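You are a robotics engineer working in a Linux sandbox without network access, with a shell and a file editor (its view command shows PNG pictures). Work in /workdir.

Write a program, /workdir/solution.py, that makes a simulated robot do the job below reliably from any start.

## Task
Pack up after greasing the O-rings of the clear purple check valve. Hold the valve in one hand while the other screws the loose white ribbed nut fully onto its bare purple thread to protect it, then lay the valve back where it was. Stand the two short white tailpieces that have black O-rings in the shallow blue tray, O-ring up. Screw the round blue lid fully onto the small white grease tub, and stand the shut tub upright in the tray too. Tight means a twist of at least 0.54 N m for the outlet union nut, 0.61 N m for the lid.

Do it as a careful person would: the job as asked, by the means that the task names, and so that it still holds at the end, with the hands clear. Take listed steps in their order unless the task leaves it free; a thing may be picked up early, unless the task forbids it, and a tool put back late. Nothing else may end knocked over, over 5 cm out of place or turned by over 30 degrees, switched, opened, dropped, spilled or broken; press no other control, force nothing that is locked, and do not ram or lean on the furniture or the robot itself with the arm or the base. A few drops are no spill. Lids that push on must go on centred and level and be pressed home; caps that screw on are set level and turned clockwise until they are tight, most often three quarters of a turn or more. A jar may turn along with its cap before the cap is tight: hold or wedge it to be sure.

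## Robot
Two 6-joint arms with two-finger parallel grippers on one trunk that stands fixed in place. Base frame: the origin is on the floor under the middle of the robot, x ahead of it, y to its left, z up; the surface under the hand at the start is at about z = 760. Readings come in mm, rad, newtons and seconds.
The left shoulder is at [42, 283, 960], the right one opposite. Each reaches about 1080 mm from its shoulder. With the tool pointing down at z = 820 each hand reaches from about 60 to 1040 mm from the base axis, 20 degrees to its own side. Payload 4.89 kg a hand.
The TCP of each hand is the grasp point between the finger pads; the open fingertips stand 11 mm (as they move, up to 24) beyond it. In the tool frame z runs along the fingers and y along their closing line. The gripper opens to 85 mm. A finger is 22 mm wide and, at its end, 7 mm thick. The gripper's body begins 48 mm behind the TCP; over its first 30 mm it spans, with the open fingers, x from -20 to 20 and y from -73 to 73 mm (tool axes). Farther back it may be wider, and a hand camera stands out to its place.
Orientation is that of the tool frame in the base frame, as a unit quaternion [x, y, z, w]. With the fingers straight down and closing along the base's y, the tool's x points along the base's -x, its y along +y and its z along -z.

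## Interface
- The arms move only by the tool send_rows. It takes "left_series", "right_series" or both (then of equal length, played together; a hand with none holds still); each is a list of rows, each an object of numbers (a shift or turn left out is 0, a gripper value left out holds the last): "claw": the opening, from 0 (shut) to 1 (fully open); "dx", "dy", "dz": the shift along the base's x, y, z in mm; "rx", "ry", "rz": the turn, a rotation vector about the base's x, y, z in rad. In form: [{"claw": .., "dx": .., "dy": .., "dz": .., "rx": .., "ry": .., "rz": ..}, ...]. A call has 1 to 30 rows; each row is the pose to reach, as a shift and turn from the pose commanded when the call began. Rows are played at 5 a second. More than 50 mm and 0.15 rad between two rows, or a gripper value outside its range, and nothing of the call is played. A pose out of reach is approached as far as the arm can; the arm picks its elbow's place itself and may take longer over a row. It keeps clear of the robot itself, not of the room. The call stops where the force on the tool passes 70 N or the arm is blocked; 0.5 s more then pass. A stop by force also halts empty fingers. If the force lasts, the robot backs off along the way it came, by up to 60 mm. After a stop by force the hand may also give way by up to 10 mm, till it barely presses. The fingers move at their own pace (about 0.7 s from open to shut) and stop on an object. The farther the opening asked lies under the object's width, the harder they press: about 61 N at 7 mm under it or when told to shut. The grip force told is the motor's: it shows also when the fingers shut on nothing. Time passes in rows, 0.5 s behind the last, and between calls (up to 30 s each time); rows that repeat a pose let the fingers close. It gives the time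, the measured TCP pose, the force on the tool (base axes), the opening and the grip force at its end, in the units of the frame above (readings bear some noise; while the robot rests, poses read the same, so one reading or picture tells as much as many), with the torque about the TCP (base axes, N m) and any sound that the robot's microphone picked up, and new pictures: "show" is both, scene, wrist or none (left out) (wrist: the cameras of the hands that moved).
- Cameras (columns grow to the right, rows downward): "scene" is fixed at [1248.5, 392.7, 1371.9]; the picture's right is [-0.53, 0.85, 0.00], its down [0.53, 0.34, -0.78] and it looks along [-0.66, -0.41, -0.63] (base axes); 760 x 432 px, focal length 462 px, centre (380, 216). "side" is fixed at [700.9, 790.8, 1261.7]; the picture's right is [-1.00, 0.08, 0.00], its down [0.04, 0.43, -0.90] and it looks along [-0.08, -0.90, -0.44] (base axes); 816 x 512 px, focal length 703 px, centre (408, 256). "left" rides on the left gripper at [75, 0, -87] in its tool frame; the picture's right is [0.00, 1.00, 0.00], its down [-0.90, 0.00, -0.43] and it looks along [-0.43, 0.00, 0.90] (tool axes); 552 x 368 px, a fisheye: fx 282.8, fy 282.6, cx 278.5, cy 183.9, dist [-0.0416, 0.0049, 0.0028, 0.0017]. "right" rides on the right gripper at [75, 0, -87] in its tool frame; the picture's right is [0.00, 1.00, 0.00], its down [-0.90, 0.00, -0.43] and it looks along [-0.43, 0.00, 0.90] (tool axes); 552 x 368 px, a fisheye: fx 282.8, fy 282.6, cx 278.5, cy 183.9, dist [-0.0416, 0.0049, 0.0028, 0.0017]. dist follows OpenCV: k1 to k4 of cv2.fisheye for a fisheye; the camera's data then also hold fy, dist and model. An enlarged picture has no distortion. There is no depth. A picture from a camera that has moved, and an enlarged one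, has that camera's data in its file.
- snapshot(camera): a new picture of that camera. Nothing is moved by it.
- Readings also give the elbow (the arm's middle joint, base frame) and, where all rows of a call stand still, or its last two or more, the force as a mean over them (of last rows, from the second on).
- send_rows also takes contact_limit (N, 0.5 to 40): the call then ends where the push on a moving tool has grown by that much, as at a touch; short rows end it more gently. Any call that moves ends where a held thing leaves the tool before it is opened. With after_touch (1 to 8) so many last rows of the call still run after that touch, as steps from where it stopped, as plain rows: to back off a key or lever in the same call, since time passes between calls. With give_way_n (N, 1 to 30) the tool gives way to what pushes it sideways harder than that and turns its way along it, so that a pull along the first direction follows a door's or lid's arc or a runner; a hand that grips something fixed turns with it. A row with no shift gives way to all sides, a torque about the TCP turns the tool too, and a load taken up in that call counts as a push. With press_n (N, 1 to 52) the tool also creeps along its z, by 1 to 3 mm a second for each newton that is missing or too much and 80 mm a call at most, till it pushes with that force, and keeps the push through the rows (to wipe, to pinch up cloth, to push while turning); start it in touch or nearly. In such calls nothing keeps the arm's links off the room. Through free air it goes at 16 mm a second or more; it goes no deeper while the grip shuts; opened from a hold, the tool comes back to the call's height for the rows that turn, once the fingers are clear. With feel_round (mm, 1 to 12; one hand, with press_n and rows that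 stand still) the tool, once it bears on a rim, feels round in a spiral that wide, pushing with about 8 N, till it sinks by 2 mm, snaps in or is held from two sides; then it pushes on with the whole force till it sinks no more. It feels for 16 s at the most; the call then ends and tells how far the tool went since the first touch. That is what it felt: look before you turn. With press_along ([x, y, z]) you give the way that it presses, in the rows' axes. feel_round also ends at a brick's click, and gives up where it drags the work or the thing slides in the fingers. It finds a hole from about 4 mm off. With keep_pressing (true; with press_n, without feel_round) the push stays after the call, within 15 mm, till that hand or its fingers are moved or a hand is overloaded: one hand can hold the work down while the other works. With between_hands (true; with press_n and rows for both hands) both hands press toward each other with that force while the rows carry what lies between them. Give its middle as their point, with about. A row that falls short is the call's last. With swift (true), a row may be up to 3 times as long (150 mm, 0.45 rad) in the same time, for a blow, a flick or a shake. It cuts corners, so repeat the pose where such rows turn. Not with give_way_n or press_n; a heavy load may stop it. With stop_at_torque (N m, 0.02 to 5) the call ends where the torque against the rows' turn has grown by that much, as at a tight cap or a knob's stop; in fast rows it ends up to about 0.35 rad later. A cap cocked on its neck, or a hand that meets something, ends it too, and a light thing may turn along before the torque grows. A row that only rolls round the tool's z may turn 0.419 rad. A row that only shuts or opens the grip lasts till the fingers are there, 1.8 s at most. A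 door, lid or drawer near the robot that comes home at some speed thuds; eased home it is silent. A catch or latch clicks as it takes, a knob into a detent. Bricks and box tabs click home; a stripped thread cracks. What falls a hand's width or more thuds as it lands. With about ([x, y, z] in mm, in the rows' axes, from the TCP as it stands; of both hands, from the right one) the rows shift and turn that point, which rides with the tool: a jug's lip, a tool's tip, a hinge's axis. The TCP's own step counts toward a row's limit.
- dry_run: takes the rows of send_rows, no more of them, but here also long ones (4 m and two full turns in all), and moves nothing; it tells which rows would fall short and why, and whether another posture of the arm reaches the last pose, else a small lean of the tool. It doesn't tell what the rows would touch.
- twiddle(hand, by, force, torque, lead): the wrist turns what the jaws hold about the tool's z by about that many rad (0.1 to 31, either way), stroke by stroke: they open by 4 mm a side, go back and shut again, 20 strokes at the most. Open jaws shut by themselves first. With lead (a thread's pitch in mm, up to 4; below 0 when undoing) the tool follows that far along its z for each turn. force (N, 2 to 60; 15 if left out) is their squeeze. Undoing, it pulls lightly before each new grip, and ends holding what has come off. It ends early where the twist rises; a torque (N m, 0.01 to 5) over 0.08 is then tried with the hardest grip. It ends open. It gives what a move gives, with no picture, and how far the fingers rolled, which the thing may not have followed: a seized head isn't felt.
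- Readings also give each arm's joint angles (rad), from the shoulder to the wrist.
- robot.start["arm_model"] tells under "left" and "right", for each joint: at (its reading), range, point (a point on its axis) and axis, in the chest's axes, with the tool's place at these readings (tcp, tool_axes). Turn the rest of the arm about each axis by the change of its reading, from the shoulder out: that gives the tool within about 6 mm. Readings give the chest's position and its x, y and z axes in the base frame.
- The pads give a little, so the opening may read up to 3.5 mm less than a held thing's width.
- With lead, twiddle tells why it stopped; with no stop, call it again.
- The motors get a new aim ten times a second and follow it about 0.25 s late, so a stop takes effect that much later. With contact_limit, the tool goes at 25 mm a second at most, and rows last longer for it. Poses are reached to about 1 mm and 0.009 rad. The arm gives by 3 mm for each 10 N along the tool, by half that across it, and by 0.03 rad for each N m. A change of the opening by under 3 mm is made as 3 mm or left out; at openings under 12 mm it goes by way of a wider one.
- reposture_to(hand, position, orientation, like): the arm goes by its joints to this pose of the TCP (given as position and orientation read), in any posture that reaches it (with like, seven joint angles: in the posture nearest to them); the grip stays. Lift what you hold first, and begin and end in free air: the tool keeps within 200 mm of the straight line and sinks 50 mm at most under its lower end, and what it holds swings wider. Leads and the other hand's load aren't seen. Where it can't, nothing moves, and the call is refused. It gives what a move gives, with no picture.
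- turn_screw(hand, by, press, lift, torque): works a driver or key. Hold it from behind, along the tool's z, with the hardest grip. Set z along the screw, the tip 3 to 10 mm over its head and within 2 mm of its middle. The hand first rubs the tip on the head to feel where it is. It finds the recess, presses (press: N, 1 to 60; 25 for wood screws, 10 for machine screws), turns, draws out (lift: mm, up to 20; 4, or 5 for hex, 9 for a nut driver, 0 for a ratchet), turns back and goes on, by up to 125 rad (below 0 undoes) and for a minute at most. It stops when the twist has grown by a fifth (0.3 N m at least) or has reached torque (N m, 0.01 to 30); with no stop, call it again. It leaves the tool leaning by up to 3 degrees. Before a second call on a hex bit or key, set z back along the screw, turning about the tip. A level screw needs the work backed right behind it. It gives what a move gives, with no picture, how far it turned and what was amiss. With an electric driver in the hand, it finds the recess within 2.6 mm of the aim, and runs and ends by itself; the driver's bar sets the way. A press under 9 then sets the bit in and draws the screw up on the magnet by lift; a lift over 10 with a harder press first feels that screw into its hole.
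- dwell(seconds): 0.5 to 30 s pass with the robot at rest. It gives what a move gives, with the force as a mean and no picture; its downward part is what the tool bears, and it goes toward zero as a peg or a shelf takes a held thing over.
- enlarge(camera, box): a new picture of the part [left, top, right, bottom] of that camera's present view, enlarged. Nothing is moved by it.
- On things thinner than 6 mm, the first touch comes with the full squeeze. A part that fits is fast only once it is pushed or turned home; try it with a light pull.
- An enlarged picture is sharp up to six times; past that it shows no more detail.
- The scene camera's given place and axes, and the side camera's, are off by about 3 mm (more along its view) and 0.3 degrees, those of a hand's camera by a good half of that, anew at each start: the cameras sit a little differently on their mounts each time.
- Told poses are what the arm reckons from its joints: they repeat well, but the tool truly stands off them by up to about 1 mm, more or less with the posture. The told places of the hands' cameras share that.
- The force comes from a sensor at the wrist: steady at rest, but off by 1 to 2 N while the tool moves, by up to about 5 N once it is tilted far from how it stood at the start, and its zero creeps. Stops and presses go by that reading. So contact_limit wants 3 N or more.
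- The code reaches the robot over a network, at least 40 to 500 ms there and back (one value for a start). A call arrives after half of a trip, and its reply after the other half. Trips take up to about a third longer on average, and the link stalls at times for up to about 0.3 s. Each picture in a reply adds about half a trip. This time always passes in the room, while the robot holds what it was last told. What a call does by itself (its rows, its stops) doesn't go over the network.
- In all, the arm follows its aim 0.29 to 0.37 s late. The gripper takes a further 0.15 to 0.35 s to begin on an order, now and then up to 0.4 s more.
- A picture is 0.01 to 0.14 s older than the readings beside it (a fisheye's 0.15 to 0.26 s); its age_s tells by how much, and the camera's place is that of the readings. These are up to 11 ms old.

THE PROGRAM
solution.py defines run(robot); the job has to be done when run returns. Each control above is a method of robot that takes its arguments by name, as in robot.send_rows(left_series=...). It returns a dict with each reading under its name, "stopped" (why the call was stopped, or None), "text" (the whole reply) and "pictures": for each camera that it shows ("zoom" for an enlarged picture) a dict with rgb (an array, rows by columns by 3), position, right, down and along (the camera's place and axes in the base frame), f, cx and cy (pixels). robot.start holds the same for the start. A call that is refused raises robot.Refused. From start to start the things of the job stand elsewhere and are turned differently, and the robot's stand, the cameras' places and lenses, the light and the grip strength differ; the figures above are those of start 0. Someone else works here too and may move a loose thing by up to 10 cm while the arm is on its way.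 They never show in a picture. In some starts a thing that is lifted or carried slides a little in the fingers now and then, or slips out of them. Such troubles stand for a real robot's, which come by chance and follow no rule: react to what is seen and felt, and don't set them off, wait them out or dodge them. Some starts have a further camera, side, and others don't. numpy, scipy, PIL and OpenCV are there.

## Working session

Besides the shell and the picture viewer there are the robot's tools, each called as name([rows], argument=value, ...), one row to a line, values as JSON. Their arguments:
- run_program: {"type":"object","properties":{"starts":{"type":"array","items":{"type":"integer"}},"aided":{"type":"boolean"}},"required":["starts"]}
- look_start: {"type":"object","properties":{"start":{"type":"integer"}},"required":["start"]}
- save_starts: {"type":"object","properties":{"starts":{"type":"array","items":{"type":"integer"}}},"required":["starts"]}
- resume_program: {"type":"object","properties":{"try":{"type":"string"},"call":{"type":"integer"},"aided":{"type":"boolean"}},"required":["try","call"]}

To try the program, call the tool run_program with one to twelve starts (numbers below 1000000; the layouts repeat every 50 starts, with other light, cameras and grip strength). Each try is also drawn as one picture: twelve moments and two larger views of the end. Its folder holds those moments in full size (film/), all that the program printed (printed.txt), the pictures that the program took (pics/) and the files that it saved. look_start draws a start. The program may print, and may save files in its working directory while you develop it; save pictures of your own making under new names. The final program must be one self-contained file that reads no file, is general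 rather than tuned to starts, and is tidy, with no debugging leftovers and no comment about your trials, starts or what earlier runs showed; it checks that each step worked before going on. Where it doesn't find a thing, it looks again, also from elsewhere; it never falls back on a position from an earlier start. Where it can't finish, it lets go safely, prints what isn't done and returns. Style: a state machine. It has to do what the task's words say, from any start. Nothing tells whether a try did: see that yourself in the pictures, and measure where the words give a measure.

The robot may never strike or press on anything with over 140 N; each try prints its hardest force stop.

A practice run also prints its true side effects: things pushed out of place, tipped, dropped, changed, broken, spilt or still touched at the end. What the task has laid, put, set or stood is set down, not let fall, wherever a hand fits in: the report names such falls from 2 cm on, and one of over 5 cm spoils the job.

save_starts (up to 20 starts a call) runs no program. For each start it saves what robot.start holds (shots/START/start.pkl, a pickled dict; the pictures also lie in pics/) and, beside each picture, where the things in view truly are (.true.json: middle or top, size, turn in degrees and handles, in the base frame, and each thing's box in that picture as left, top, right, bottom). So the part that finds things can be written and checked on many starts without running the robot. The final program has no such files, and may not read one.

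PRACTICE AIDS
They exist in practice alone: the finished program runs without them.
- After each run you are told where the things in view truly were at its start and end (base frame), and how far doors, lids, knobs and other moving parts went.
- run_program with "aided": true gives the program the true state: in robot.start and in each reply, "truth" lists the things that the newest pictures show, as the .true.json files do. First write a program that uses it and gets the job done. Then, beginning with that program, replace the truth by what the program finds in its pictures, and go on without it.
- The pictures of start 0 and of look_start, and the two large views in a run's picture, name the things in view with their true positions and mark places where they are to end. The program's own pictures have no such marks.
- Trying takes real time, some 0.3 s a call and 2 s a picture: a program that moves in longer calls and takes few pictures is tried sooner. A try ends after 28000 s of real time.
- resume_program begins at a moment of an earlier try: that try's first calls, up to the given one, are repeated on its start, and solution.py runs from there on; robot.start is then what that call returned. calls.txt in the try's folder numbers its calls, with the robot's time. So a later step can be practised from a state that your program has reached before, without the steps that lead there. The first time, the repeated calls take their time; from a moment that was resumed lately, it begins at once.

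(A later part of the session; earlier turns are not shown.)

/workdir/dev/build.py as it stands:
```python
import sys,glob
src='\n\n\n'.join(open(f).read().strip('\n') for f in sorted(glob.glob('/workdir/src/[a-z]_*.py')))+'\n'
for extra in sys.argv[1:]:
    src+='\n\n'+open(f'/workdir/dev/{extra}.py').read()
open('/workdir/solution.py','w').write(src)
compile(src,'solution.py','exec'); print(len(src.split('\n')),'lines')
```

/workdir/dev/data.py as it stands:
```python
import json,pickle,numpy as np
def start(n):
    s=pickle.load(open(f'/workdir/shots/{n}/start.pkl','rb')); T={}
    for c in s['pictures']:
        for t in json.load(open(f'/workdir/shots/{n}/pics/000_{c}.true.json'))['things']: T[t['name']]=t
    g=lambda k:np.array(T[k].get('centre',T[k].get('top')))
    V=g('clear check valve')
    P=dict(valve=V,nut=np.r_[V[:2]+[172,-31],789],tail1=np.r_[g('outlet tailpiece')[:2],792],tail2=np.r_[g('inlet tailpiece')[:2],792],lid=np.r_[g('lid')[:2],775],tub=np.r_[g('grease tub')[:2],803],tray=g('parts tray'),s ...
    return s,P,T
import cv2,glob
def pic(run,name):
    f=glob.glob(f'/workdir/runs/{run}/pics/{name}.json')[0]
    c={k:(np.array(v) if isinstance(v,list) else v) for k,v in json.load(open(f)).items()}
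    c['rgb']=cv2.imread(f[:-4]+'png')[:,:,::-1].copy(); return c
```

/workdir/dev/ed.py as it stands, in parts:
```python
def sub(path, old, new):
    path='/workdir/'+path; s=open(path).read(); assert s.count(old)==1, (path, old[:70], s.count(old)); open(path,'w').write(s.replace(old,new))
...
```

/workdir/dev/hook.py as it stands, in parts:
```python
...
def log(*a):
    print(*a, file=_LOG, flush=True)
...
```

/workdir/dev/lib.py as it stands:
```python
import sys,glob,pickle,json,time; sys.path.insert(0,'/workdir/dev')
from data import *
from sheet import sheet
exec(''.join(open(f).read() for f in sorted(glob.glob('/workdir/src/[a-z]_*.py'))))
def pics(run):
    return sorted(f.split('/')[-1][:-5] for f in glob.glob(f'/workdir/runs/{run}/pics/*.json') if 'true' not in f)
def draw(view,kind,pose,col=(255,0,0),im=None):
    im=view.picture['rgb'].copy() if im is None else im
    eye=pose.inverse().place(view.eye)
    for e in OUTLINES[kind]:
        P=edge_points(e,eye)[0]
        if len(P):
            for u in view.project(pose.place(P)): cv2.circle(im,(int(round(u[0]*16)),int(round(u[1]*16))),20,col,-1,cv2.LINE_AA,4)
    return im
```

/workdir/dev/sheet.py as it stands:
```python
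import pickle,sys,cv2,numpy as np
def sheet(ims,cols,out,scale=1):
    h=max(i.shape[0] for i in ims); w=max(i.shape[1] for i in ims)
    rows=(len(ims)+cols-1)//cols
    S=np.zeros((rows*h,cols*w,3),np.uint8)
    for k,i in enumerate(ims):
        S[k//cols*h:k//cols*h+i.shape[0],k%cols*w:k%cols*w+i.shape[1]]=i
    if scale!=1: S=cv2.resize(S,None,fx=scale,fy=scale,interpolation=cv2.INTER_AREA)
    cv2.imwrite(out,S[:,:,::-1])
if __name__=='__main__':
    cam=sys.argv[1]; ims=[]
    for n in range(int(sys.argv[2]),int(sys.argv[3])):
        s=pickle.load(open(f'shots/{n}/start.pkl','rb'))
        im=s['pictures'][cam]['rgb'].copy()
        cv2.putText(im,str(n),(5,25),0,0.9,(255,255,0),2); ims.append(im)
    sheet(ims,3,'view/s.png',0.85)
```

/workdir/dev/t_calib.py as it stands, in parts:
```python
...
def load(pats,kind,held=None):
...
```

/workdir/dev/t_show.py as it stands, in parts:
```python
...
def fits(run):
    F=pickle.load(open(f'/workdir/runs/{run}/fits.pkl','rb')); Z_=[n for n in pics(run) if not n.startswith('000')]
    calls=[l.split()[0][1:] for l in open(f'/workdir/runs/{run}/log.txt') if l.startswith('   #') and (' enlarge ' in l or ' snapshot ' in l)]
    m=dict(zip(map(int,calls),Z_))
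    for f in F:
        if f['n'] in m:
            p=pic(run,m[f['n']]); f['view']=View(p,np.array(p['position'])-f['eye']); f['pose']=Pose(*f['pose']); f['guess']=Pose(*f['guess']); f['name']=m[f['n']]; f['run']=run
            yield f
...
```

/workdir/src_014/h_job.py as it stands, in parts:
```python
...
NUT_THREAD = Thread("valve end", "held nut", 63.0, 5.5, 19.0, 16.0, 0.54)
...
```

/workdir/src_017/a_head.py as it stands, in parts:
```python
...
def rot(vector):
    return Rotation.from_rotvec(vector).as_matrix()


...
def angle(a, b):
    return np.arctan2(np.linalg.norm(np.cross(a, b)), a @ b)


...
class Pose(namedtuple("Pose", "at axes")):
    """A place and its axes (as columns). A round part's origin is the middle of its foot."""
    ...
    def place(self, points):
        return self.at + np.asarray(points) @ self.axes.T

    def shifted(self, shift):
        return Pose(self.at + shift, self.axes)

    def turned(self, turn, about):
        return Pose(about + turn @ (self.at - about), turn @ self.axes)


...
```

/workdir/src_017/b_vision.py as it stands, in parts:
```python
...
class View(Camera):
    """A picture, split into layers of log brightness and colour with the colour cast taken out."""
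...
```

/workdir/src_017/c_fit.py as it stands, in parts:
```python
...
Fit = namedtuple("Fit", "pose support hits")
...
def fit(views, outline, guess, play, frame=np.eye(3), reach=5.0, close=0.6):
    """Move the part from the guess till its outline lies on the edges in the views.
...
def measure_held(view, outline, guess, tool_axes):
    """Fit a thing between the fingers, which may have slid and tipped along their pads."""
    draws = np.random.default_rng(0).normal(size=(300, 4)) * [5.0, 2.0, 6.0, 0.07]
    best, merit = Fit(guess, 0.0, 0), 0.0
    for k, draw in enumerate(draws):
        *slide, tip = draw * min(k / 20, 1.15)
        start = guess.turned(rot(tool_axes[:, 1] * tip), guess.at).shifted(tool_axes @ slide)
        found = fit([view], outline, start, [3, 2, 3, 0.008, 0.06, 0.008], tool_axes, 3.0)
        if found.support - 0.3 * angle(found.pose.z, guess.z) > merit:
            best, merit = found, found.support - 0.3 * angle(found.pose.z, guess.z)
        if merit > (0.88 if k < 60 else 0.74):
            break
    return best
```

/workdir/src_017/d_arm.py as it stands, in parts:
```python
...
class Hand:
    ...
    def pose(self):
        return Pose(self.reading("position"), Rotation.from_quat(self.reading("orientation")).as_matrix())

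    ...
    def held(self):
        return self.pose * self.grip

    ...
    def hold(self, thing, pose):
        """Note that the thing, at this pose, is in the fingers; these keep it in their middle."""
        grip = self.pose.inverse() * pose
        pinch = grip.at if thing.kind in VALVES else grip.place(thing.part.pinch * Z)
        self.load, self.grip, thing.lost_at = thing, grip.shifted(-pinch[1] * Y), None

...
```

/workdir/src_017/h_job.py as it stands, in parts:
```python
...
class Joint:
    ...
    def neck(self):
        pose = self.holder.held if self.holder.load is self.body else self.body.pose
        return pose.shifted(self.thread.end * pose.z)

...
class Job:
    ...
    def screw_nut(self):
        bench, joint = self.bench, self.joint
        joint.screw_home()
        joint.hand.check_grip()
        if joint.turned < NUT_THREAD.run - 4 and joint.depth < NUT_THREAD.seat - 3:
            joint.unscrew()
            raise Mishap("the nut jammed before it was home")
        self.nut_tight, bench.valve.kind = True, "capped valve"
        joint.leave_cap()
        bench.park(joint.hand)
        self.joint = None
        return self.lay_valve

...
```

View /workdir/view/a.png

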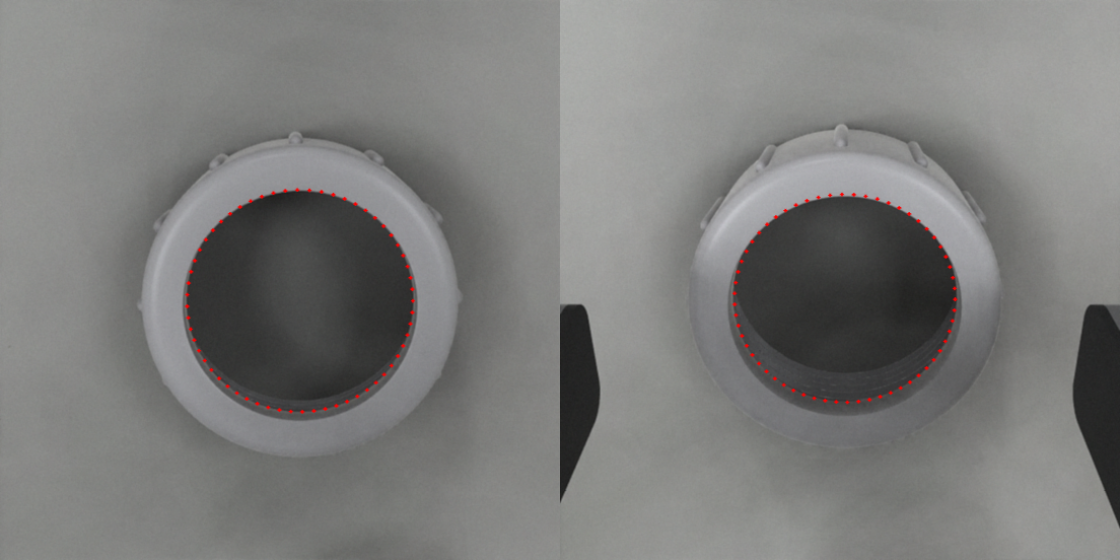

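```bash
cd /workdir/dev; cat > t_heldvar.py <<'EOF'
from lib import *
import re, multiprocessing as mp
names={'held nut':(['outlet union nut'],14.5),'lid':(['lid'],7.5),'lid top':(['lid'],7.5),'tailpiece':(['inlet tailpiece','outlet tailpiece'],16),'tub':(['grease tub'],21.5),'valve end':(['clear check valve'],0)}
cases=[]
for d in sorted(sum((glob.glob('/workdir/runs/'+p) for p in sys.argv[2:]),[])):
    try: F=pickle.load(open(d+'/fits.pkl','rb'))
    except Exception: continue
    run=d.split('/')[-1]
    ns=[int(m.group(1)) for m in re.finditer(r'#(\d+) enlarge',open(d+'/log.txt').read())]
    Z_=[n for n in pics(run) if n.endswith('zoom')]
    if len(ns)!=len(Z_): print('skip',run,len(ns),len(Z_)); continue
    M=dict(zip(ns,Z_))
    for k,f in enumerate(F):
        if f.get('held') and f['kind'] in names and f['n'] in M and all(n in f['truth'] for n in names[f['kind']][0]):
            cases.append((run,k,M[f['n']],f))
def mh(view, outline, guess, tool_axes, pen):
    draws = np.random.default_rng(0).normal(size=(300, 4)) * [5.0, 2.0, 6.0, 0.07]
    best, merit = Fit(guess, 0.0, 0), 0.0
    for k, draw in enumerate(draws):
        *slide, tip = draw * min(k / 20, 1.15)
        start = guess.turned(rot(tool_axes[:, 1] * tip), guess.at).shifted(tool_axes @ slide)
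        found = fit([view], outline, start, [3, 2, 3, 0.008, 0.06, 0.008], tool_axes, 3.0)
        m=found.support - 0.3 * angle(found.pose.z, guess.z)-pen*np.linalg.norm(found.pose.at-guess.at)
        if m > merit: best, merit = found, m
        if merit > (0.88 if k < 60 else 0.74): break
    return best
pens=eval(sys.argv[1])
def one(c):
    run,k,n,f=c; p=pic(run,n); v=View(p,p['position']-f['eye'])
    h=min(('left','right'),key=lambda h:np.linalg.norm(np.array(f['r'][h+'_position'])-f['eye']))
    if f['kind']=='valve end': h='left'
    ax=Rotation.from_quat(f['r'][h+'_orientation']).as_matrix(); G=Pose(*f['guess']); ns,hh=names[f['kind']]
    out=[]
    for pen in pens:
        t=time.process_time(); m=mh(v,f['kind'],G,ax,pen); c_=m.pose.place(hh*Z)
        e=min((c_-np.array(f['truth'][x]['centre']) for x in ns),key=np.linalg.norm)
        out.append((round(float(np.linalg.norm(e)),1),round(m.support,2),round(float(np.linalg.norm(m.pose.at-G.at)),1),round(time.process_time()-t,1)))
    return f['kind'],run,k,out
with mp.Pool(2) as p: R=p.map(one,cases,4)
for kind in names:
    r=[x for x in R if x[0]==kind]; print(kind,len(r),[ (np.median([x[3][i][0] for x in r]),np.mean([x[3][i][3] for x in r]).round(2)) for i in range(len(pens))])
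    for x in r:
        if max(o[0] for o in x[3])>4.5 or np.ptp([o[0] for o in x[3]])>1.5: print('   ',*x[1:])
EOF
time OMP_NUM_THREADS=1 timeout 570 python t_heldvar.py '[0,0.01]' '017*' '018*'
```

```text
held nut 112 [(np.float64(1.0), np.float64(0.7)), (np.float64(1.0), np.float64(0.87))]
    017_start1104 2 [(7.5, 0.67, 7.4, 4.0), (2.2, 0.58, 0.4, 4.3)]
    018_start3012 2 [(8.0, 0.66, 7.9, 3.7), (1.7, 0.63, 1.3, 3.7)]
    018_start3012 3 [(7.5, 0.6, 5.7, 3.6), (7.5, 0.6, 5.7, 3.7)]
    018_start3014 11 [(2.7, 0.74, 2.9, 3.6), (1.1, 0.73, 1.1, 3.7)]
    018_start3020 2 [(7.2, 0.66, 6.7, 3.8), (2.2, 0.62, 1.3, 3.7)]
lid 19 [(np.float64(1.4), np.float64(0.04)), (np.float64(1.4), np.float64(0.07))]
lid top 39 [(np.float64(1.4), np.float64(0.02)), (np.float64(1.4), np.float64(0.07))]
tailpiece 36 [(np.float64(1.6), np.float64(0.02)), (np.float64(1.6), np.float64(0.03))]
tub 56 [(np.float64(1.6), np.float64(0.26)), (np.float64(1.55), np.float64(0.35))]
valve end 36 [(np.float64(1.8), np.float64(0.95)), (np.float64(1.55), np.float64(1.11))]
    017_start1605 6 [(5.1, 0.87, 7.8, 1.0), (5.1, 0.87, 7.8, 1.0)]
real	2m35.929s
user	5m5.051s
sys	0m1.881s
```

```bash
cd /workdir; cat dev/ed.py; python - <<'EOF'
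import sys; sys.path.insert(0,'dev')
from ed import *
sub('src/c_fit.py','''    best, merit = Fit(guess, 0.0, 0), 0.0
''','''    best, best_merit = Fit(guess, 0.0, 0), 0.0
''')
sub('src/c_fit.py','''        if found.support - 0.3 * angle(found.pose.z, guess.z) > merit:
            best, merit = found, found.support - 0.3 * angle(found.pose.z, guess.z)
        if merit > (0.88 if k < 60 else 0.74):
''','''        merit = found.support - 0.3 * angle(found.pose.z, guess.z) - 0.01 * np.linalg.norm(found.pose.at - guess.at)
        if merit > best_merit:
            best, best_merit = found, merit
        if best_merit > (0.87 if k < 60 else 0.72):
''')
sub('src/h_job.py','''        self.nut_tight, bench.valve.kind = True, "capped valve"
''','''        self.nut_tight, bench.valve.kind = True, "capped valve"
        slid = joint.depth - NUT_THREAD.seat
        joint.holder.hold(bench.valve, joint.holder.held.shifted(-slid * joint.neck.z))
''')
EOF
python dev/build.py hook; python dev/names.py
```

```text
def sub(path, old, new):
    path='/workdir/'+path; s=open(path).read(); assert s.count(old)==1, (path, old[:70], s.count(old)); open(path,'w').write(s.replace(old,new))
def between(path, a, b, new):
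    """replace from the start of a up to (not including) b; b=None: to the end"""
    path='/workdir/'+path; s=open(path).read(); assert s.count(a)==1, (path, a, s.count(a)); i=s.index(a); j=len(s) if b is None else s.index(b,i+len(a)); open(path,'w').write(s[:i]+new+s[j:])
2003 lines
undefined []
unused []
self attrs unknown {'at'}
long lines []
```

run_program(starts=[3022,3023,3024,3025,3026,3027,3028,3029,3030,3031,3032,3033], aided=true)

```text
start 3022: the program ran to its end; ended at 486 s after 238 calls; force stops 0; side effects: none; picture: runs/019_start3022/film.png
truly, at the start (base frame, mm): clear check valve middle [691.0, -54.0, 791.0], turned 111.0 degrees; outlet tailpiece middle [820.0, -184.0, 776.0], turned 45.0 degrees; parts tray top [937.0, 94.0, 764.0], turned 46.0 degrees; inlet tailpiece middle [707.0, 99.0, 776.0], turned 45.0 degrees; grease tub middle [450.0, -120.0, 781.0], turned -58.0 degrees; desk sign back leaf middle [756.0, 212.0, 807.0], turned to 0.0 degrees (shut -20.0, open 0.0); lid middle [587.0, 120.0, 767.0], turned 45.0 degrees; red desk sign middle [766.0, 194.0, 807.0], turned 29.0 degrees; inlet o-ring middle [707.0, 99.0, 791.0], turned 45.0 degrees; inlet union nut middle [634.0, -76.0, 791.0], turned -69.0 degrees; valve flap middle [675.0, -60.0, 791.0], turned to -0.0 degrees (shut 0.0, open 50.0); outlet o-ring middle [820.0, -184.0, 791.0], turned 45.0 degrees; long pipe stub middle [892.0, 396.0, 777.0], turned -134.0 degrees
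truly, at the end (base frame, mm): clear check valve middle [692.0, -52.0, 791.0], turned 112.0 degrees; outlet tailpiece middle [938.0, 59.0, 780.0], turned 55.0 degrees; parts tray top [937.0, 94.0, 764.0], turned 46.0 degrees; inlet tailpiece middle [880.0, 74.0, 780.0], turned 74.0 degrees; grease tub middle [953.0, 130.0, 785.0], turned -170.0 degrees; desk sign back leaf middle [756.0, 212.0, 807.0], turned to 0.0 degrees (shut -20.0, open 0.0); inlet union nut middle [635.0, -74.0, 792.0], turned -68.0 degrees; red desk sign middle [766.0, 194.0, 807.0], turned 29.0 degrees; valve flap middle [675.0, -58.0, 792.0], turned to -0.0 degrees (shut 0.0, open 50.0)
truly, parts that move: desk sign back leaf turns from -20 (shut) to 0 (open) degrees: 0 at the start, 0 to 0 on the way, 0 at the end; valve flap turns from 0 (shut) to 50 (open) degrees: -0 at the start, -0 to -0 on the way, -0 at the end; gauge needle turns from 0 (shut) to 240 (open) degrees: -0 at the start, -0 to -0 on the way, -0 at the end
the nut is tight at 0.95 N m
the lid is tight at 0.92 N m
done: the valve is capped and back; the tailpieces and the shut tub stand in the tray
END t 486.2 calls 238 cpu 24.1

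start 3023: the program ran to its end; ended at 457 s after 227 calls; force stops 0; side effects: none; picture: runs/019_start3023/film.png
truly, at the start (base frame, mm): clear check valve middle [691.0, -54.0, 791.0], turned 111.0 degrees; outlet tailpiece middle [820.0, -184.0, 776.0], turned 45.0 degrees; parts tray top [938.0, 65.0, 764.0], turned 161.0 degrees; inlet tailpiece middle [707.0, 99.0, 776.0], turned 45.0 degrees; grease tub middle [433.0, 14.0, 781.0], turned -47.0 degrees; lid middle [587.0, 120.0, 767.0], turned 45.0 degrees; desk sign back leaf middle [756.0, 212.0, 807.0], turned to 0.0 degrees (shut -20.0, open 0.0); red desk sign middle [766.0, 194.0, 807.0], turned 29.0 degrees; inlet o-ring middle [707.0, 99.0, 791.0], turned 45.0 degrees; inlet union nut middle [634.0, -76.0, 791.0], turned -69.0 degrees; outlet o-ring middle [820.0, -184.0, 791.0], turned 45.0 degrees; outlet union nut middle [863.0, -85.0, 774.0], turned 45.0 degrees; long pipe stub middle [892.0, 396.0, 777.0], turned -134.0 degrees
truly, at the end (base frame, mm): clear check valve middle [686.0, -54.0, 791.0], turned 111.0 degrees; outlet tailpiece middle [922.0, 98.0, 780.0], turned 166.0 degrees; parts tray top [938.0, 65.0, 764.0], turned 161.0 degrees; inlet tailpiece middle [880.0, 55.0, 780.0], turned 94.0 degrees; grease tub middle [966.0, 42.0, 785.0], turned -153.0 degrees; desk sign back leaf middle [756.0, 212.0, 807.0], turned to 0.0 degrees (shut -20.0, open 0.0); inlet union nut middle [629.0, -76.0, 791.0], turned -69.0 degrees; red desk sign middle [766.0, 194.0, 807.0], turned 29.0 degrees
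truly, parts that move: desk sign back leaf turns from -20 (shut) to 0 (open) degrees: 0 at the start, 0 to 0 on the way, 0 at the end; gauge needle turns from 0 (shut) to 240 (open) degrees: -0 at the start, -0 to -0 on the way, -0 at the end; valve flap turns from 0 (shut) to 50 (open) degrees: -0 at the start, -0 to -0 on the way, -0 at the end
the nut is tight at 0.84 N m
the lid is tight at 0.93 N m
done: the valve is capped and back; the tailpieces and the shut tub stand in the tray
END t 457.3 calls 227 cpu 26.2

start 3024: the program ran to its end; ended at 548 s after 251 calls; force stops 0; side effects: none; picture: runs/019_start3024/film.png
truly, at the start (base frame, mm): clear check valve middle [726.0, -19.0, 791.0], turned 111.0 degrees; outlet tailpiece middle [856.0, -149.0, 776.0], turned 45.0 degrees; parts tray top [977.0, 124.0, 764.0], turned -125.0 degrees; inlet tailpiece middle [742.0, 134.0, 776.0], turned 45.0 degrees; grease tub middle [465.0, 105.0, 781.0], turned -91.0 degrees; inlet union nut middle [669.0, -40.0, 791.0], turned -69.0 degrees; lid middle [622.0, 155.0, 767.0], turned 45.0 degrees; inlet o-ring middle [742.0, 134.0, 791.0], turned 45.0 degrees; desk sign back leaf middle [792.0, 247.0, 807.0], turned to 0.0 degrees (shut -20.0, open 0.0); red desk sign middle [802.0, 230.0, 807.0], turned 29.0 degrees; outlet o-ring middle [856.0, -149.0, 791.0], turned 45.0 degrees; outlet union nut middle [898.0, -50.0, 774.0], turned 45.0 degrees
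truly, at the end (base frame, mm): clear check valve middle [728.0, -20.0, 791.0], turned 111.0 degrees; outlet tailpiece middle [926.0, 96.0, 780.0], turned 55.0 degrees; parts tray top [977.0, 124.0, 764.0], turned -125.0 degrees; inlet tailpiece middle [988.0, 94.0, 780.0], turned -45.0 degrees; grease tub middle [987.0, 164.0, 785.0], turned 145.0 degrees; desk sign back leaf middle [792.0, 247.0, 807.0], turned to 0.0 degrees (shut -20.0, open 0.0); red desk sign middle [802.0, 230.0, 807.0], turned 29.0 degrees; inlet union nut middle [671.0, -42.0, 791.0], turned -69.0 degrees
truly, parts that move: desk sign back leaf turns from -20 (shut) to 0 (open) degrees: 0 at the start, 0 to 0 on the way, 0 at the end; valve flap turns from 0 (shut) to 50 (open) degrees: -0 at the start, -0 to -0 on the way, -0 at the end; gauge needle turns from 0 (shut) to 240 (open) degrees: -0 at the start, -0 to -0 on the way, -0 at the end
the nut is tight at 0.90 N m
the lid is tight at 0.93 N m
done: the valve is capped and back; the tailpieces and the shut tub stand in the tray
END t 547.4 calls 251 cpu 32.4

start 3025: the program ran to its end; ended at 667 s after 299 calls; force stops 0; side effects: none; picture: runs/019_start3025/film.png
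truly, at the start (base frame, mm): clear check valve middle [655.0, -89.0, 791.0], turned 111.0 degrees; outlet tailpiece middle [785.0, -219.0, 776.0], turned 45.0 degrees; parts tray top [887.0, -12.0, 764.0], turned 128.0 degrees; inlet tailpiece middle [672.0, 63.0, 776.0], turned 45.0 degrees; grease tub middle [402.0, -6.0, 781.0], turned 103.0 degrees; desk sign back leaf middle [721.0, 177.0, 807.0], turned to 0.0 degrees (shut -20.0, open 0.0); red desk sign middle [731.0, 159.0, 807.0], turned 29.0 degrees; inlet o-ring middle [672.0, 63.0, 791.0], turned 45.0 degrees; lid middle [552.0, 85.0, 767.0], turned 45.0 degrees; inlet union nut middle [598.0, -111.0, 791.0], turned -69.0 degrees; outlet o-ring middle [785.0, -219.0, 791.0], turned 45.0 degrees; long pipe stub middle [856.0, 361.0, 777.0], turned -134.0 degrees; wooden dowel middle [919.0, 247.0, 764.0], turned 51.0 degrees; gauge needle middle [856.0, 487.0, 876.0], turned to -0.0 degrees (shut 0.0, open 240.0); blue parts tray middle [887.0, -12.0, 770.0], turned 128.0 degrees; outlet union nut middle [827.0, -120.0, 774.0], turned 45.0 degrees
truly, at the end (base frame, mm): clear check valve middle [656.0, -87.0, 791.0], turned 111.0 degrees; outlet tailpiece middle [897.0, 16.0, 780.0], turned 36.0 degrees; parts tray top [887.0, -11.0, 764.0], turned 128.0 degrees; inlet tailpiece middle [835.0, 13.0, 780.0], turned -5.0 degrees; grease tub middle [900.0, -54.0, 785.0], turned 136.0 degrees; inlet union nut middle [599.0, -109.0, 791.0], turned -69.0 degrees; desk sign back leaf middle [721.0, 177.0, 807.0], turned to 0.0 degrees (shut -20.0, open 0.0); red desk sign middle [731.0, 159.0, 807.0], turned 29.0 degrees; outlet union nut middle [713.0, -64.0, 792.0], turned 111.0 degrees; gauge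 needle middle [856.0, 487.0, 876.0], turned to -0.0 degrees (shut 0.0, open 240.0)
truly, parts that move: desk sign back leaf turns from -20 (shut) to 0 (open) degrees: 0 at the start, 0 to 0 on the way, 0 at the end; gauge needle turns from 0 (shut) to 240 (open) degrees: -0 at the start, -0 to -0 on the way, -0 at the end; valve flap turns from 0 (shut) to 50 (open) degrees: -0 at the start, -0 to -0 on the way, -0 at the end
the nut is tight at 0.84 N m
hold_tub: the tub slipped out of the left hand
stand_up: the tub slipped out of the left hand
the lid is tight at 0.89 N m
done: the valve is capped and back; the tailpieces and the shut tub stand in the tray
END t 667.2 calls 299 cpu 77.1

start 3026: the program ran to its end; ended at 447 s after 225 calls; force stops 0; side effects: none; picture: runs/019_start3026/film.png
truly, at the start (base frame, mm): clear check valve middle [691.0, -54.0, 791.0], turned 111.0 degrees; outlet tailpiece middle [820.0, -184.0, 776.0], turned 45.0 degrees; parts tray top [882.0, 76.0, 764.0], turned -39.0 degrees; inlet tailpiece middle [707.0, 99.0, 776.0], turned 45.0 degrees; grease tub middle [528.0, 228.0, 781.0], turned 79.0 degrees; desk sign back leaf middle [756.0, 212.0, 807.0], turned to 0.0 degrees (shut -20.0, open 0.0); inlet union nut middle [634.0, -76.0, 791.0], turned -69.0 degrees; red desk sign middle [766.0, 194.0, 807.0], turned 29.0 degrees; outlet o-ring middle [820.0, -184.0, 791.0], turned 45.0 degrees; inlet o-ring middle [707.0, 99.0, 791.0], turned 45.0 degrees; lid middle [587.0, 120.0, 767.0], turned 45.0 degrees; long pipe stub middle [892.0, 396.0, 777.0], turned -134.0 degrees; outlet union nut middle [863.0, -85.0, 774.0], turned 45.0 degrees; wooden dowel middle [955.0, 283.0, 764.0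], turned 51.0 degrees
truly, at the end (base frame, mm): clear check valve middle [694.0, -56.0, 791.0], turned 111.0 degrees; outlet tailpiece middle [848.0, 70.0, 780.0], turned 5.0 degrees; parts tray top [883.0, 76.0, 764.0], turned -39.0 degrees; inlet tailpiece middle [860.0, 130.0, 780.0], turned -15.0 degrees; grease tub middle [918.0, 62.0, 785.0], turned -50.0 degrees; desk sign back leaf middle [756.0, 212.0, 807.0], turned to 0.0 degrees (shut -20.0, open 0.0); inlet union nut middle [637.0, -79.0, 791.0], turned -69.0 degrees; red desk sign middle [766.0, 194.0, 807.0], turned 29.0 degrees
truly, parts that move: desk sign back leaf turns from -20 (shut) to 0 (open) degrees: 0 at the start, 0 to 0 on the way, 0 at the end; gauge needle turns from 0 (shut) to 240 (open) degrees: -0 at the start, -0 to -0 on the way, -0 at the end; valve flap turns from 0 (shut) to 50 (open) degrees: -0 at the start, -0 to -0 on the way, -0 at the end
the nut is tight at 0.85 N m
the lid is tight at 0.93 N m
done: the valve is capped and back; the tailpieces and the shut tub stand in the tray
END t 446.5 calls 225 cpu 25.6

start 3027: the program ran to its end; ended at 531 s after 256 calls; force stops 0; side effects: none; picture: runs/019_start3027/film.png
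truly, at the start (base frame, mm): clear check valve middle [726.0, -19.0, 791.0], turned 111.0 degrees; outlet tailpiece middle [856.0, -149.0, 776.0], turned 45.0 degrees; parts tray top [926.0, 92.0, 764.0], turned 45.0 degrees; inlet tailpiece middle [742.0, 134.0, 776.0], turned 45.0 degrees; grease tub middle [457.0, -4.0, 781.0], turned 164.0 degrees; desk sign back leaf middle [792.0, 247.0, 807.0], turned to 0.0 degrees (shut -20.0, open 0.0); lid middle [622.0, 155.0, 767.0], turned 45.0 degrees; red desk sign middle [802.0, 230.0, 807.0], turned 29.0 degrees; inlet o-ring middle [742.0, 134.0, 791.0], turned 45.0 degrees; inlet union nut middle [669.0, -40.0, 791.0], turned -69.0 degrees; outlet o-ring middle [856.0, -149.0, 791.0], turned 45.0 degrees; long pipe stub middle [927.0, 432.0, 777.0], turned -134.0 degrees
truly, at the end (base frame, mm): clear check valve middle [727.0, -18.0, 791.0], turned 112.0 degrees; outlet tailpiece middle [869.0, 73.0, 780.0], turned 45.0 degrees; parts tray top [926.0, 92.0, 764.0], turned 45.0 degrees; inlet tailpiece middle [929.0, 58.0, 780.0], turned 96.0 degrees; grease tub middle [945.0, 128.0, 785.0], turned 52.0 degrees; desk sign back leaf middle [792.0, 247.0, 807.0], turned to 0.0 degrees (shut -20.0, open 0.0); red desk sign middle [802.0, 230.0, 807.0], turned 29.0 degrees; inlet union nut middle [670.0, -41.0, 791.0], turned -68.0 degrees
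truly, parts that move: desk sign back leaf turns from -20 (shut) to 0 (open) degrees: 0 at the start, 0 to 0 on the way, 0 at the end; valve flap turns from 0 (shut) to 50 (open) degrees: -0 at the start, -0 to -0 on the way, -0 at the end; gauge needle turns from 0 (shut) to 240 (open) degrees: -0 at the start, -0 to -0 on the way, -0 at the end
the nut is tight at 0.87 N m
the lid is tight at 0.93 N m
done: the valve is capped and back; the tailpieces and the shut tub stand in the tray
END t 530.5 calls 256 cpu 35.8

start 3028: the program ran to its end; ended at 556 s after 253 calls; force stops 0; side effects: none; picture: runs/019_start3028/film.png
truly, at the start (base frame, mm): clear check valve middle [655.0, -89.0, 791.0], turned 111.0 degrees; outlet tailpiece middle [785.0, -219.0, 776.0], turned 45.0 degrees; parts tray top [919.0, 35.0, 764.0], turned -92.0 degrees; inlet tailpiece middle [672.0, 63.0, 776.0], turned 45.0 degrees; grease tub middle [457.0, 153.0, 781.0], turned -130.0 degrees; inlet union nut middle [598.0, -111.0, 791.0], turned -69.0 degrees; outlet o-ring middle [785.0, -219.0, 791.0], turned 45.0 degrees; lid middle [552.0, 85.0, 767.0], turned 45.0 degrees; desk sign back leaf middle [721.0, 177.0, 807.0], turned to 0.0 degrees (shut -20.0, open 0.0); outlet union nut middle [827.0, -120.0, 774.0], turned 45.0 degrees; red desk sign middle [731.0, 159.0, 807.0], turned 29.0 degrees; inlet o-ring middle [672.0, 63.0, 791.0], turned 45.0 degrees
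truly, at the end (base frame, mm): clear check valve middle [656.0, -90.0, 791.0], turned 111.0 degrees; outlet tailpiece middle [942.0, 62.0, 780.0], turned 74.0 degrees; parts tray top [916.0, 40.0, 764.0], turned -91.0 degrees; inlet tailpiece middle [892.0, 91.0, 780.0], turned 104.0 degrees; grease tub middle [901.0, 1.0, 785.0], turned 80.0 degrees; inlet union nut middle [599.0, -112.0, 791.0], turned -69.0 degrees; desk sign back leaf middle [721.0, 177.0, 807.0], turned to 0.0 degrees (shut -20.0, open 0.0); red desk sign middle [731.0, 159.0, 807.0], turned 29.0 degrees; outlet union nut middle [713.0, -68.0, 792.0], turned 111.0 degrees; gauge needle middle [856.0, 487.0, 876.0], turned to -0.0 degrees (shut 0.0, open 240.0)
truly, parts that move: desk sign back leaf turns from -20 (shut) to 0 (open) degrees: 0 at the start, 0 to 0 on the way, 0 at the end; tester bleed button slides from 0 (shut) to 4 (open) mm: -0 at the start, -0 to -0 on the way, -0 at the end; gauge needle turns from 0 (shut) to 240 (open) degrees: -0 at the start, -0 to -0 on the way, -0 at the end; valve flap turns from 0 (shut) to 50 (open) degrees: -0 at the start, -0 to -0 on the way, -0 at the end
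the nut is tight at 0.84 N m
take_lid: the lid slipped out of the left hand
the lid is tight at 0.93 N m
done: the valve is capped and back; the tailpieces and the shut tub stand in the tray
END t 556.0 calls 253 cpu 43.2

start 3029: the program ran to its end; ended at 925 s after 363 calls; force stops 0; side effects: none; picture: runs/019_start3029/film.png
truly, at the start (base frame, mm): clear check valve middle [726.0, -19.0, 791.0], turned 111.0 degrees; outlet tailpiece middle [856.0, -149.0, 776.0], turned 45.0 degrees; parts tray top [962.0, 92.0, 764.0], turned 127.0 degrees; inlet tailpiece middle [742.0, 134.0, 776.0], turned 45.0 degrees; grease tub middle [470.0, 58.0, 781.0], turned -75.0 degrees; lid middle [622.0, 155.0, 767.0], turned 45.0 degrees; desk sign back leaf middle [792.0, 247.0, 807.0], turned to 0.0 degrees (shut -20.0, open 0.0); red desk sign middle [802.0, 230.0, 807.0], turned 29.0 degrees; inlet o-ring middle [742.0, 134.0, 791.0], turned 45.0 degrees; inlet union nut middle [669.0, -40.0, 791.0], turned -69.0 degrees; outlet o-ring middle [856.0, -149.0, 791.0], turned 45.0 degrees
truly, at the end (base frame, mm): clear check valve middle [741.0, -8.0, 791.0], turned 112.0 degrees; outlet tailpiece middle [968.0, 130.0, 780.0], turned 136.0 degrees; parts tray top [963.0, 93.0, 764.0], turned 127.0 degrees; inlet tailpiece middle [908.0, 117.0, 780.0], turned 55.0 degrees; grease tub middle [972.0, 59.0, 785.0], turned 173.0 degrees; desk sign back leaf middle [790.0, 249.0, 807.0], turned to -3.1 degrees (shut -20.0, open 0.0); red desk sign middle [800.0, 234.0, 807.0], turned 35.0 degrees; inlet union nut middle [685.0, -32.0, 791.0], turned -68.0 degrees
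truly, parts that move: desk sign back leaf turns from -20 (shut) to 0 (open) degrees: 0 at the start, -3.1 to 0 on the way, -3.1 at the end; valve flap turns from 0 (shut) to 50 (open) degrees: 47 at the start, -0 to 49.6 on the way, -0 at the end
take_nut: the valve sits badly in the left hand
screw_nut: the nut is not between the fingers as it should be
the nut is tight at 0.96 N m
the lid is tight at 0.94 N m
done: the valve is capped and back; the tailpieces and the shut tub stand in the tray
END t 924.5 calls 363 cpu 114.8

start 3030: the program ran to its end; ended at 453 s after 230 calls; force stops 0; side effects: none; picture: runs/019_start3030/film.png
truly, at the start (base frame, mm): clear check valve middle [655.0, -89.0, 791.0], turned 111.0 degrees; outlet tailpiece middle [785.0, -219.0, 776.0], turned 45.0 degrees; parts tray top [842.0, 51.0, 764.0], turned -44.0 degrees; inlet tailpiece middle [672.0, 63.0, 776.0], turned 45.0 degrees; grease tub middle [303.0, 28.0, 781.0], turned 153.0 degrees; desk sign back leaf middle [721.0, 177.0, 807.0], turned to 0.0 degrees (shut -20.0, open 0.0); lid middle [552.0, 85.0, 767.0], turned 45.0 degrees; red desk sign middle [731.0, 159.0, 807.0], turned 29.0 degrees; inlet o-ring middle [672.0, 63.0, 791.0], turned 45.0 degrees; outlet o-ring middle [785.0, -219.0, 791.0], turned 45.0 degrees; inlet union nut middle [598.0, -111.0, 791.0], turned -69.0 degrees; blue parts tray middle [842.0, 51.0, 770.0], turned -44.0 degrees; outlet union nut middle [827.0, -120.0, 774.0], turned 45.0 degrees; long pipe stub middle [856.0, 361.0, 777.0], turned -134.0 degrees; wooden dowel middle [919.0, 247.0, 764.0], turned 51.0 degrees
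truly, at the end (base frame, mm): clear check valve middle [653.0, -95.0, 791.0], turned 112.0 degrees; outlet tailpiece middle [861.0, -3.0, 780.0], turned 45.0 degrees; parts tray top [842.0, 51.0, 764.0], turned -44.0 degrees; inlet tailpiece middle [872.0, 57.0, 780.0], turned -165.0 degrees; grease tub middle [803.0, 70.0, 785.0], turned -30.0 degrees; inlet union nut middle [596.0, -118.0, 791.0], turned -68.0 degrees; desk sign back leaf middle [721.0, 177.0, 807.0], turned to 0.0 degrees (shut -20.0, open 0.0); red desk sign middle [731.0, 159.0, 807.0], turned 29.0 degrees; outlet union nut middle [709.0, -71.0, 792.0], turned 112.0 degrees; gauge needle middle [856.0, 487.0, 876.0], turned to -0.0 degrees (shut 0.0, open 240.0)
truly, parts that move: desk sign back leaf turns from -20 (shut) to 0 (open) degrees: 0 at the start, 0 to 0 on the way, 0 at the end; gauge needle turns from 0 (shut) to 240 (open) degrees: -0 at the start, -0 to -0 on the way, -0 at the end; valve flap turns from 0 (shut) to 50 (open) degrees: -0 at the start, -0 to -0 on the way, -0 at the end
the nut is tight at 0.88 N m
the lid is tight at 0.89 N m
done: the valve is capped and back; the tailpieces and the shut tub stand in the tray
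END t 452.5 calls 230 cpu 30.2

start 3031: the program ran to its end; ended at 649 s after 304 calls; force stops 0; side effects: none; picture: runs/019_start3031/film.png
truly, at the start (base frame, mm): clear check valve middle [726.0, -19.0, 791.0], turned 111.0 degrees; outlet tailpiece middle [856.0, -149.0, 776.0], turned 45.0 degrees; parts tray top [966.0, 100.0, 764.0], turned -108.0 degrees; inlet tailpiece middle [742.0, 134.0, 776.0], turned 45.0 degrees; grease tub middle [479.0, 146.0, 781.0], turned -33.0 degrees; desk sign back leaf middle [792.0, 247.0, 807.0], turned to 0.0 degrees (shut -20.0, open 0.0); red desk sign middle [802.0, 230.0, 807.0], turned 29.0 degrees; inlet o-ring middle [742.0, 134.0, 791.0], turned 45.0 degrees; lid middle [622.0, 155.0, 767.0], turned 45.0 degrees; inlet union nut middle [669.0, -40.0, 791.0], turned -69.0 degrees; gauge needle middle [927.0, 558.0, 876.0], turned to -0.0 degrees (shut 0.0, open 240.0); long pipe stub middle [927.0, 432.0, 777.0], turned -134.0 degrees; wooden dowel middle [990.0, 318.0, 764.0], turned 51.0 degrees; outlet o-ring middle [856.0, -149.0, 791.0], turned 45.0 degrees
truly, at the end (base frame, mm): clear check valve middle [728.0, -18.0, 791.0], turned 111.0 degrees; outlet tailpiece middle [994.0, 107.0, 780.0], turned 77.0 degrees; parts tray top [966.0, 100.0, 764.0], turned -108.0 degrees; inlet tailpiece middle [957.0, 158.0, 780.0], turned 16.0 degrees; grease tub middle [939.0, 67.0, 785.0], turned -2.0 degrees; desk sign back leaf middle [792.0, 247.0, 807.0], turned to 0.0 degrees (shut -20.0, open 0.0); red desk sign middle [802.0, 230.0, 807.0], turned 29.0 degrees; inlet union nut middle [671.0, -40.0, 791.0], turned -69.0 degrees
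truly, parts that move: desk sign back leaf turns from -20 (shut) to 0 (open) degrees: 0 at the start, 0 to 0 on the way, 0 at the end; gauge needle turns from 0 (shut) to 240 (open) degrees: -0 at the start, -0 to -0 on the way, -0 at the end; valve flap turns from 0 (shut) to 50 (open) degrees: -0 at the start, -0 to -0 on the way, -0 at the end
the nut is tight at 0.83 N m
take_lid: the lid slipped out of the left hand
hold_tub: the tub slipped out of the left hand
the lid is tight at 0.94 N m
done: the valve is capped and back; the tailpieces and the shut tub stand in the tray
END t 648.9 calls 304 cpu 65.3

start 3032: the program ran to its end; ended at 576 s after 254 calls; force stops 0; side effects: none; picture: runs/019_start3032/film.png
truly, at the start (base frame, mm): clear check valve middle [726.0, -19.0, 791.0], turned 111.0 degrees; outlet tailpiece middle [856.0, -149.0, 776.0], turned 45.0 degrees; parts tray top [990.0, 75.0, 764.0], turned -153.0 degrees; inlet tailpiece middle [742.0, 134.0, 776.0], turned 45.0 degrees; grease tub middle [380.0, 79.0, 781.0], turned 158.0 degrees; inlet union nut middle [669.0, -40.0, 791.0], turned -69.0 degrees; lid middle [622.0, 155.0, 767.0], turned 45.0 degrees; outlet o-ring middle [856.0, -149.0, 791.0], turned 45.0 degrees; inlet o-ring middle [742.0, 134.0, 791.0], turned 45.0 degrees; desk sign back leaf middle [792.0, 247.0, 807.0], turned to 0.0 degrees (shut -20.0, open 0.0); red desk sign middle [802.0, 230.0, 807.0], turned 29.0 degrees; outlet union nut middle [898.0, -50.0, 774.0], turned 45.0 degrees
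truly, at the end (base frame, mm): clear check valve middle [731.0, -18.0, 791.0], turned 110.0 degrees; outlet tailpiece middle [985.0, 44.0, 780.0], turned 86.0 degrees; parts tray top [990.0, 75.0, 764.0], turned -153.0 degrees; inlet tailpiece middle [930.0, 74.0, 780.0], turned -95.0 degrees; grease tub middle [1019.0, 106.0, 785.0], turned 20.0 degrees; desk sign back leaf middle [792.0, 247.0, 807.0], turned to 0.0 degrees (shut -20.0, open 0.0); red desk sign middle [802.0, 230.0, 807.0], turned 29.0 degrees; inlet union nut middle [674.0, -40.0, 791.0], turned -70.0 degrees
truly, parts that move: desk sign back leaf turns from -20 (shut) to 0 (open) degrees: 0 at the start, 0 to 0 on the way, 0 at the end; valve flap turns from 0 (shut) to 50 (open) degrees: -0 at the start, -0 to -0 on the way, -0 at the end
the nut is tight at 0.86 N m
the lid is tight at 0.92 N m
done: the valve is capped and back; the tailpieces and the shut tub stand in the tray
END t 575.7 calls 254 cpu 33.8

start 3033: the program ran to its end; ended at 482 s after 255 calls; force stops 0; side effects: none; picture: runs/019_start3033/film.png
truly, at the start (base frame, mm): clear check valve middle [726.0, -19.0, 791.0], turned 111.0 degrees; outlet tailpiece middle [856.0, -149.0, 776.0], turned 45.0 degrees; parts tray top [956.0, 92.0, 764.0], turned 130.0 degrees; inlet tailpiece middle [742.0, 134.0, 776.0], turned 45.0 degrees; grease tub middle [532.0, -131.0, 781.0], turned -146.0 degrees; lid middle [622.0, 155.0, 767.0], turned 45.0 degrees; desk sign back leaf middle [792.0, 247.0, 807.0], turned to 0.0 degrees (shut -20.0, open 0.0); inlet o-ring middle [742.0, 134.0, 791.0], turned 45.0 degrees; red desk sign middle [802.0, 230.0, 807.0], turned 29.0 degrees; inlet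 union nut middle [669.0, -40.0, 791.0], turned -69.0 degrees; outlet o-ring middle [856.0, -149.0, 791.0], turned 45.0 degrees; blue parts tray middle [956.0, 92.0, 770.0], turned 130.0 degrees; outlet union nut middle [898.0, -50.0, 774.0], turned 45.0 degrees; long pipe stub middle [927.0, 432.0, 777.0], turned -134.0 degrees
truly, at the end (base frame, mm): clear check valve middle [722.0, -20.0, 791.0], turned 111.0 degrees; outlet tailpiece middle [962.0, 125.0, 780.0], turned 85.0 degrees; parts tray top [956.0, 92.0, 764.0], turned 130.0 degrees; inlet tailpiece middle [902.0, 113.0, 780.0], turned 45.0 degrees; grease tub middle [970.0, 53.0, 785.0], turned 136.0 degrees; desk sign back leaf middle [792.0, 247.0, 807.0], turned to 0.0 degrees (shut -20.0, open 0.0); red desk sign middle [802.0, 230.0, 807.0], turned 29.0 degrees; inlet union nut middle [665.0, -42.0, 791.0], turned -69.0 degrees
truly, parts that move: desk sign back leaf turns from -20 (shut) to 0 (open) degrees: 0 at the start, 0 to 0 on the way, 0 at the end; valve flap turns from 0 (shut) to 50 (open) degrees: -0 at the start, -0 to -0 on the way, -0 at the end; gauge needle turns from 0 (shut) to 240 (open) degrees: -0 at the start, -0 to -0 on the way, -0 at the end
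the nut is tight at 0.82 N m
the lid is tight at 0.92 N m
done: the valve is capped and back; the tailpieces and the shut tub stand in the tray
END t 482.0 calls 255 cpu 35.4
```

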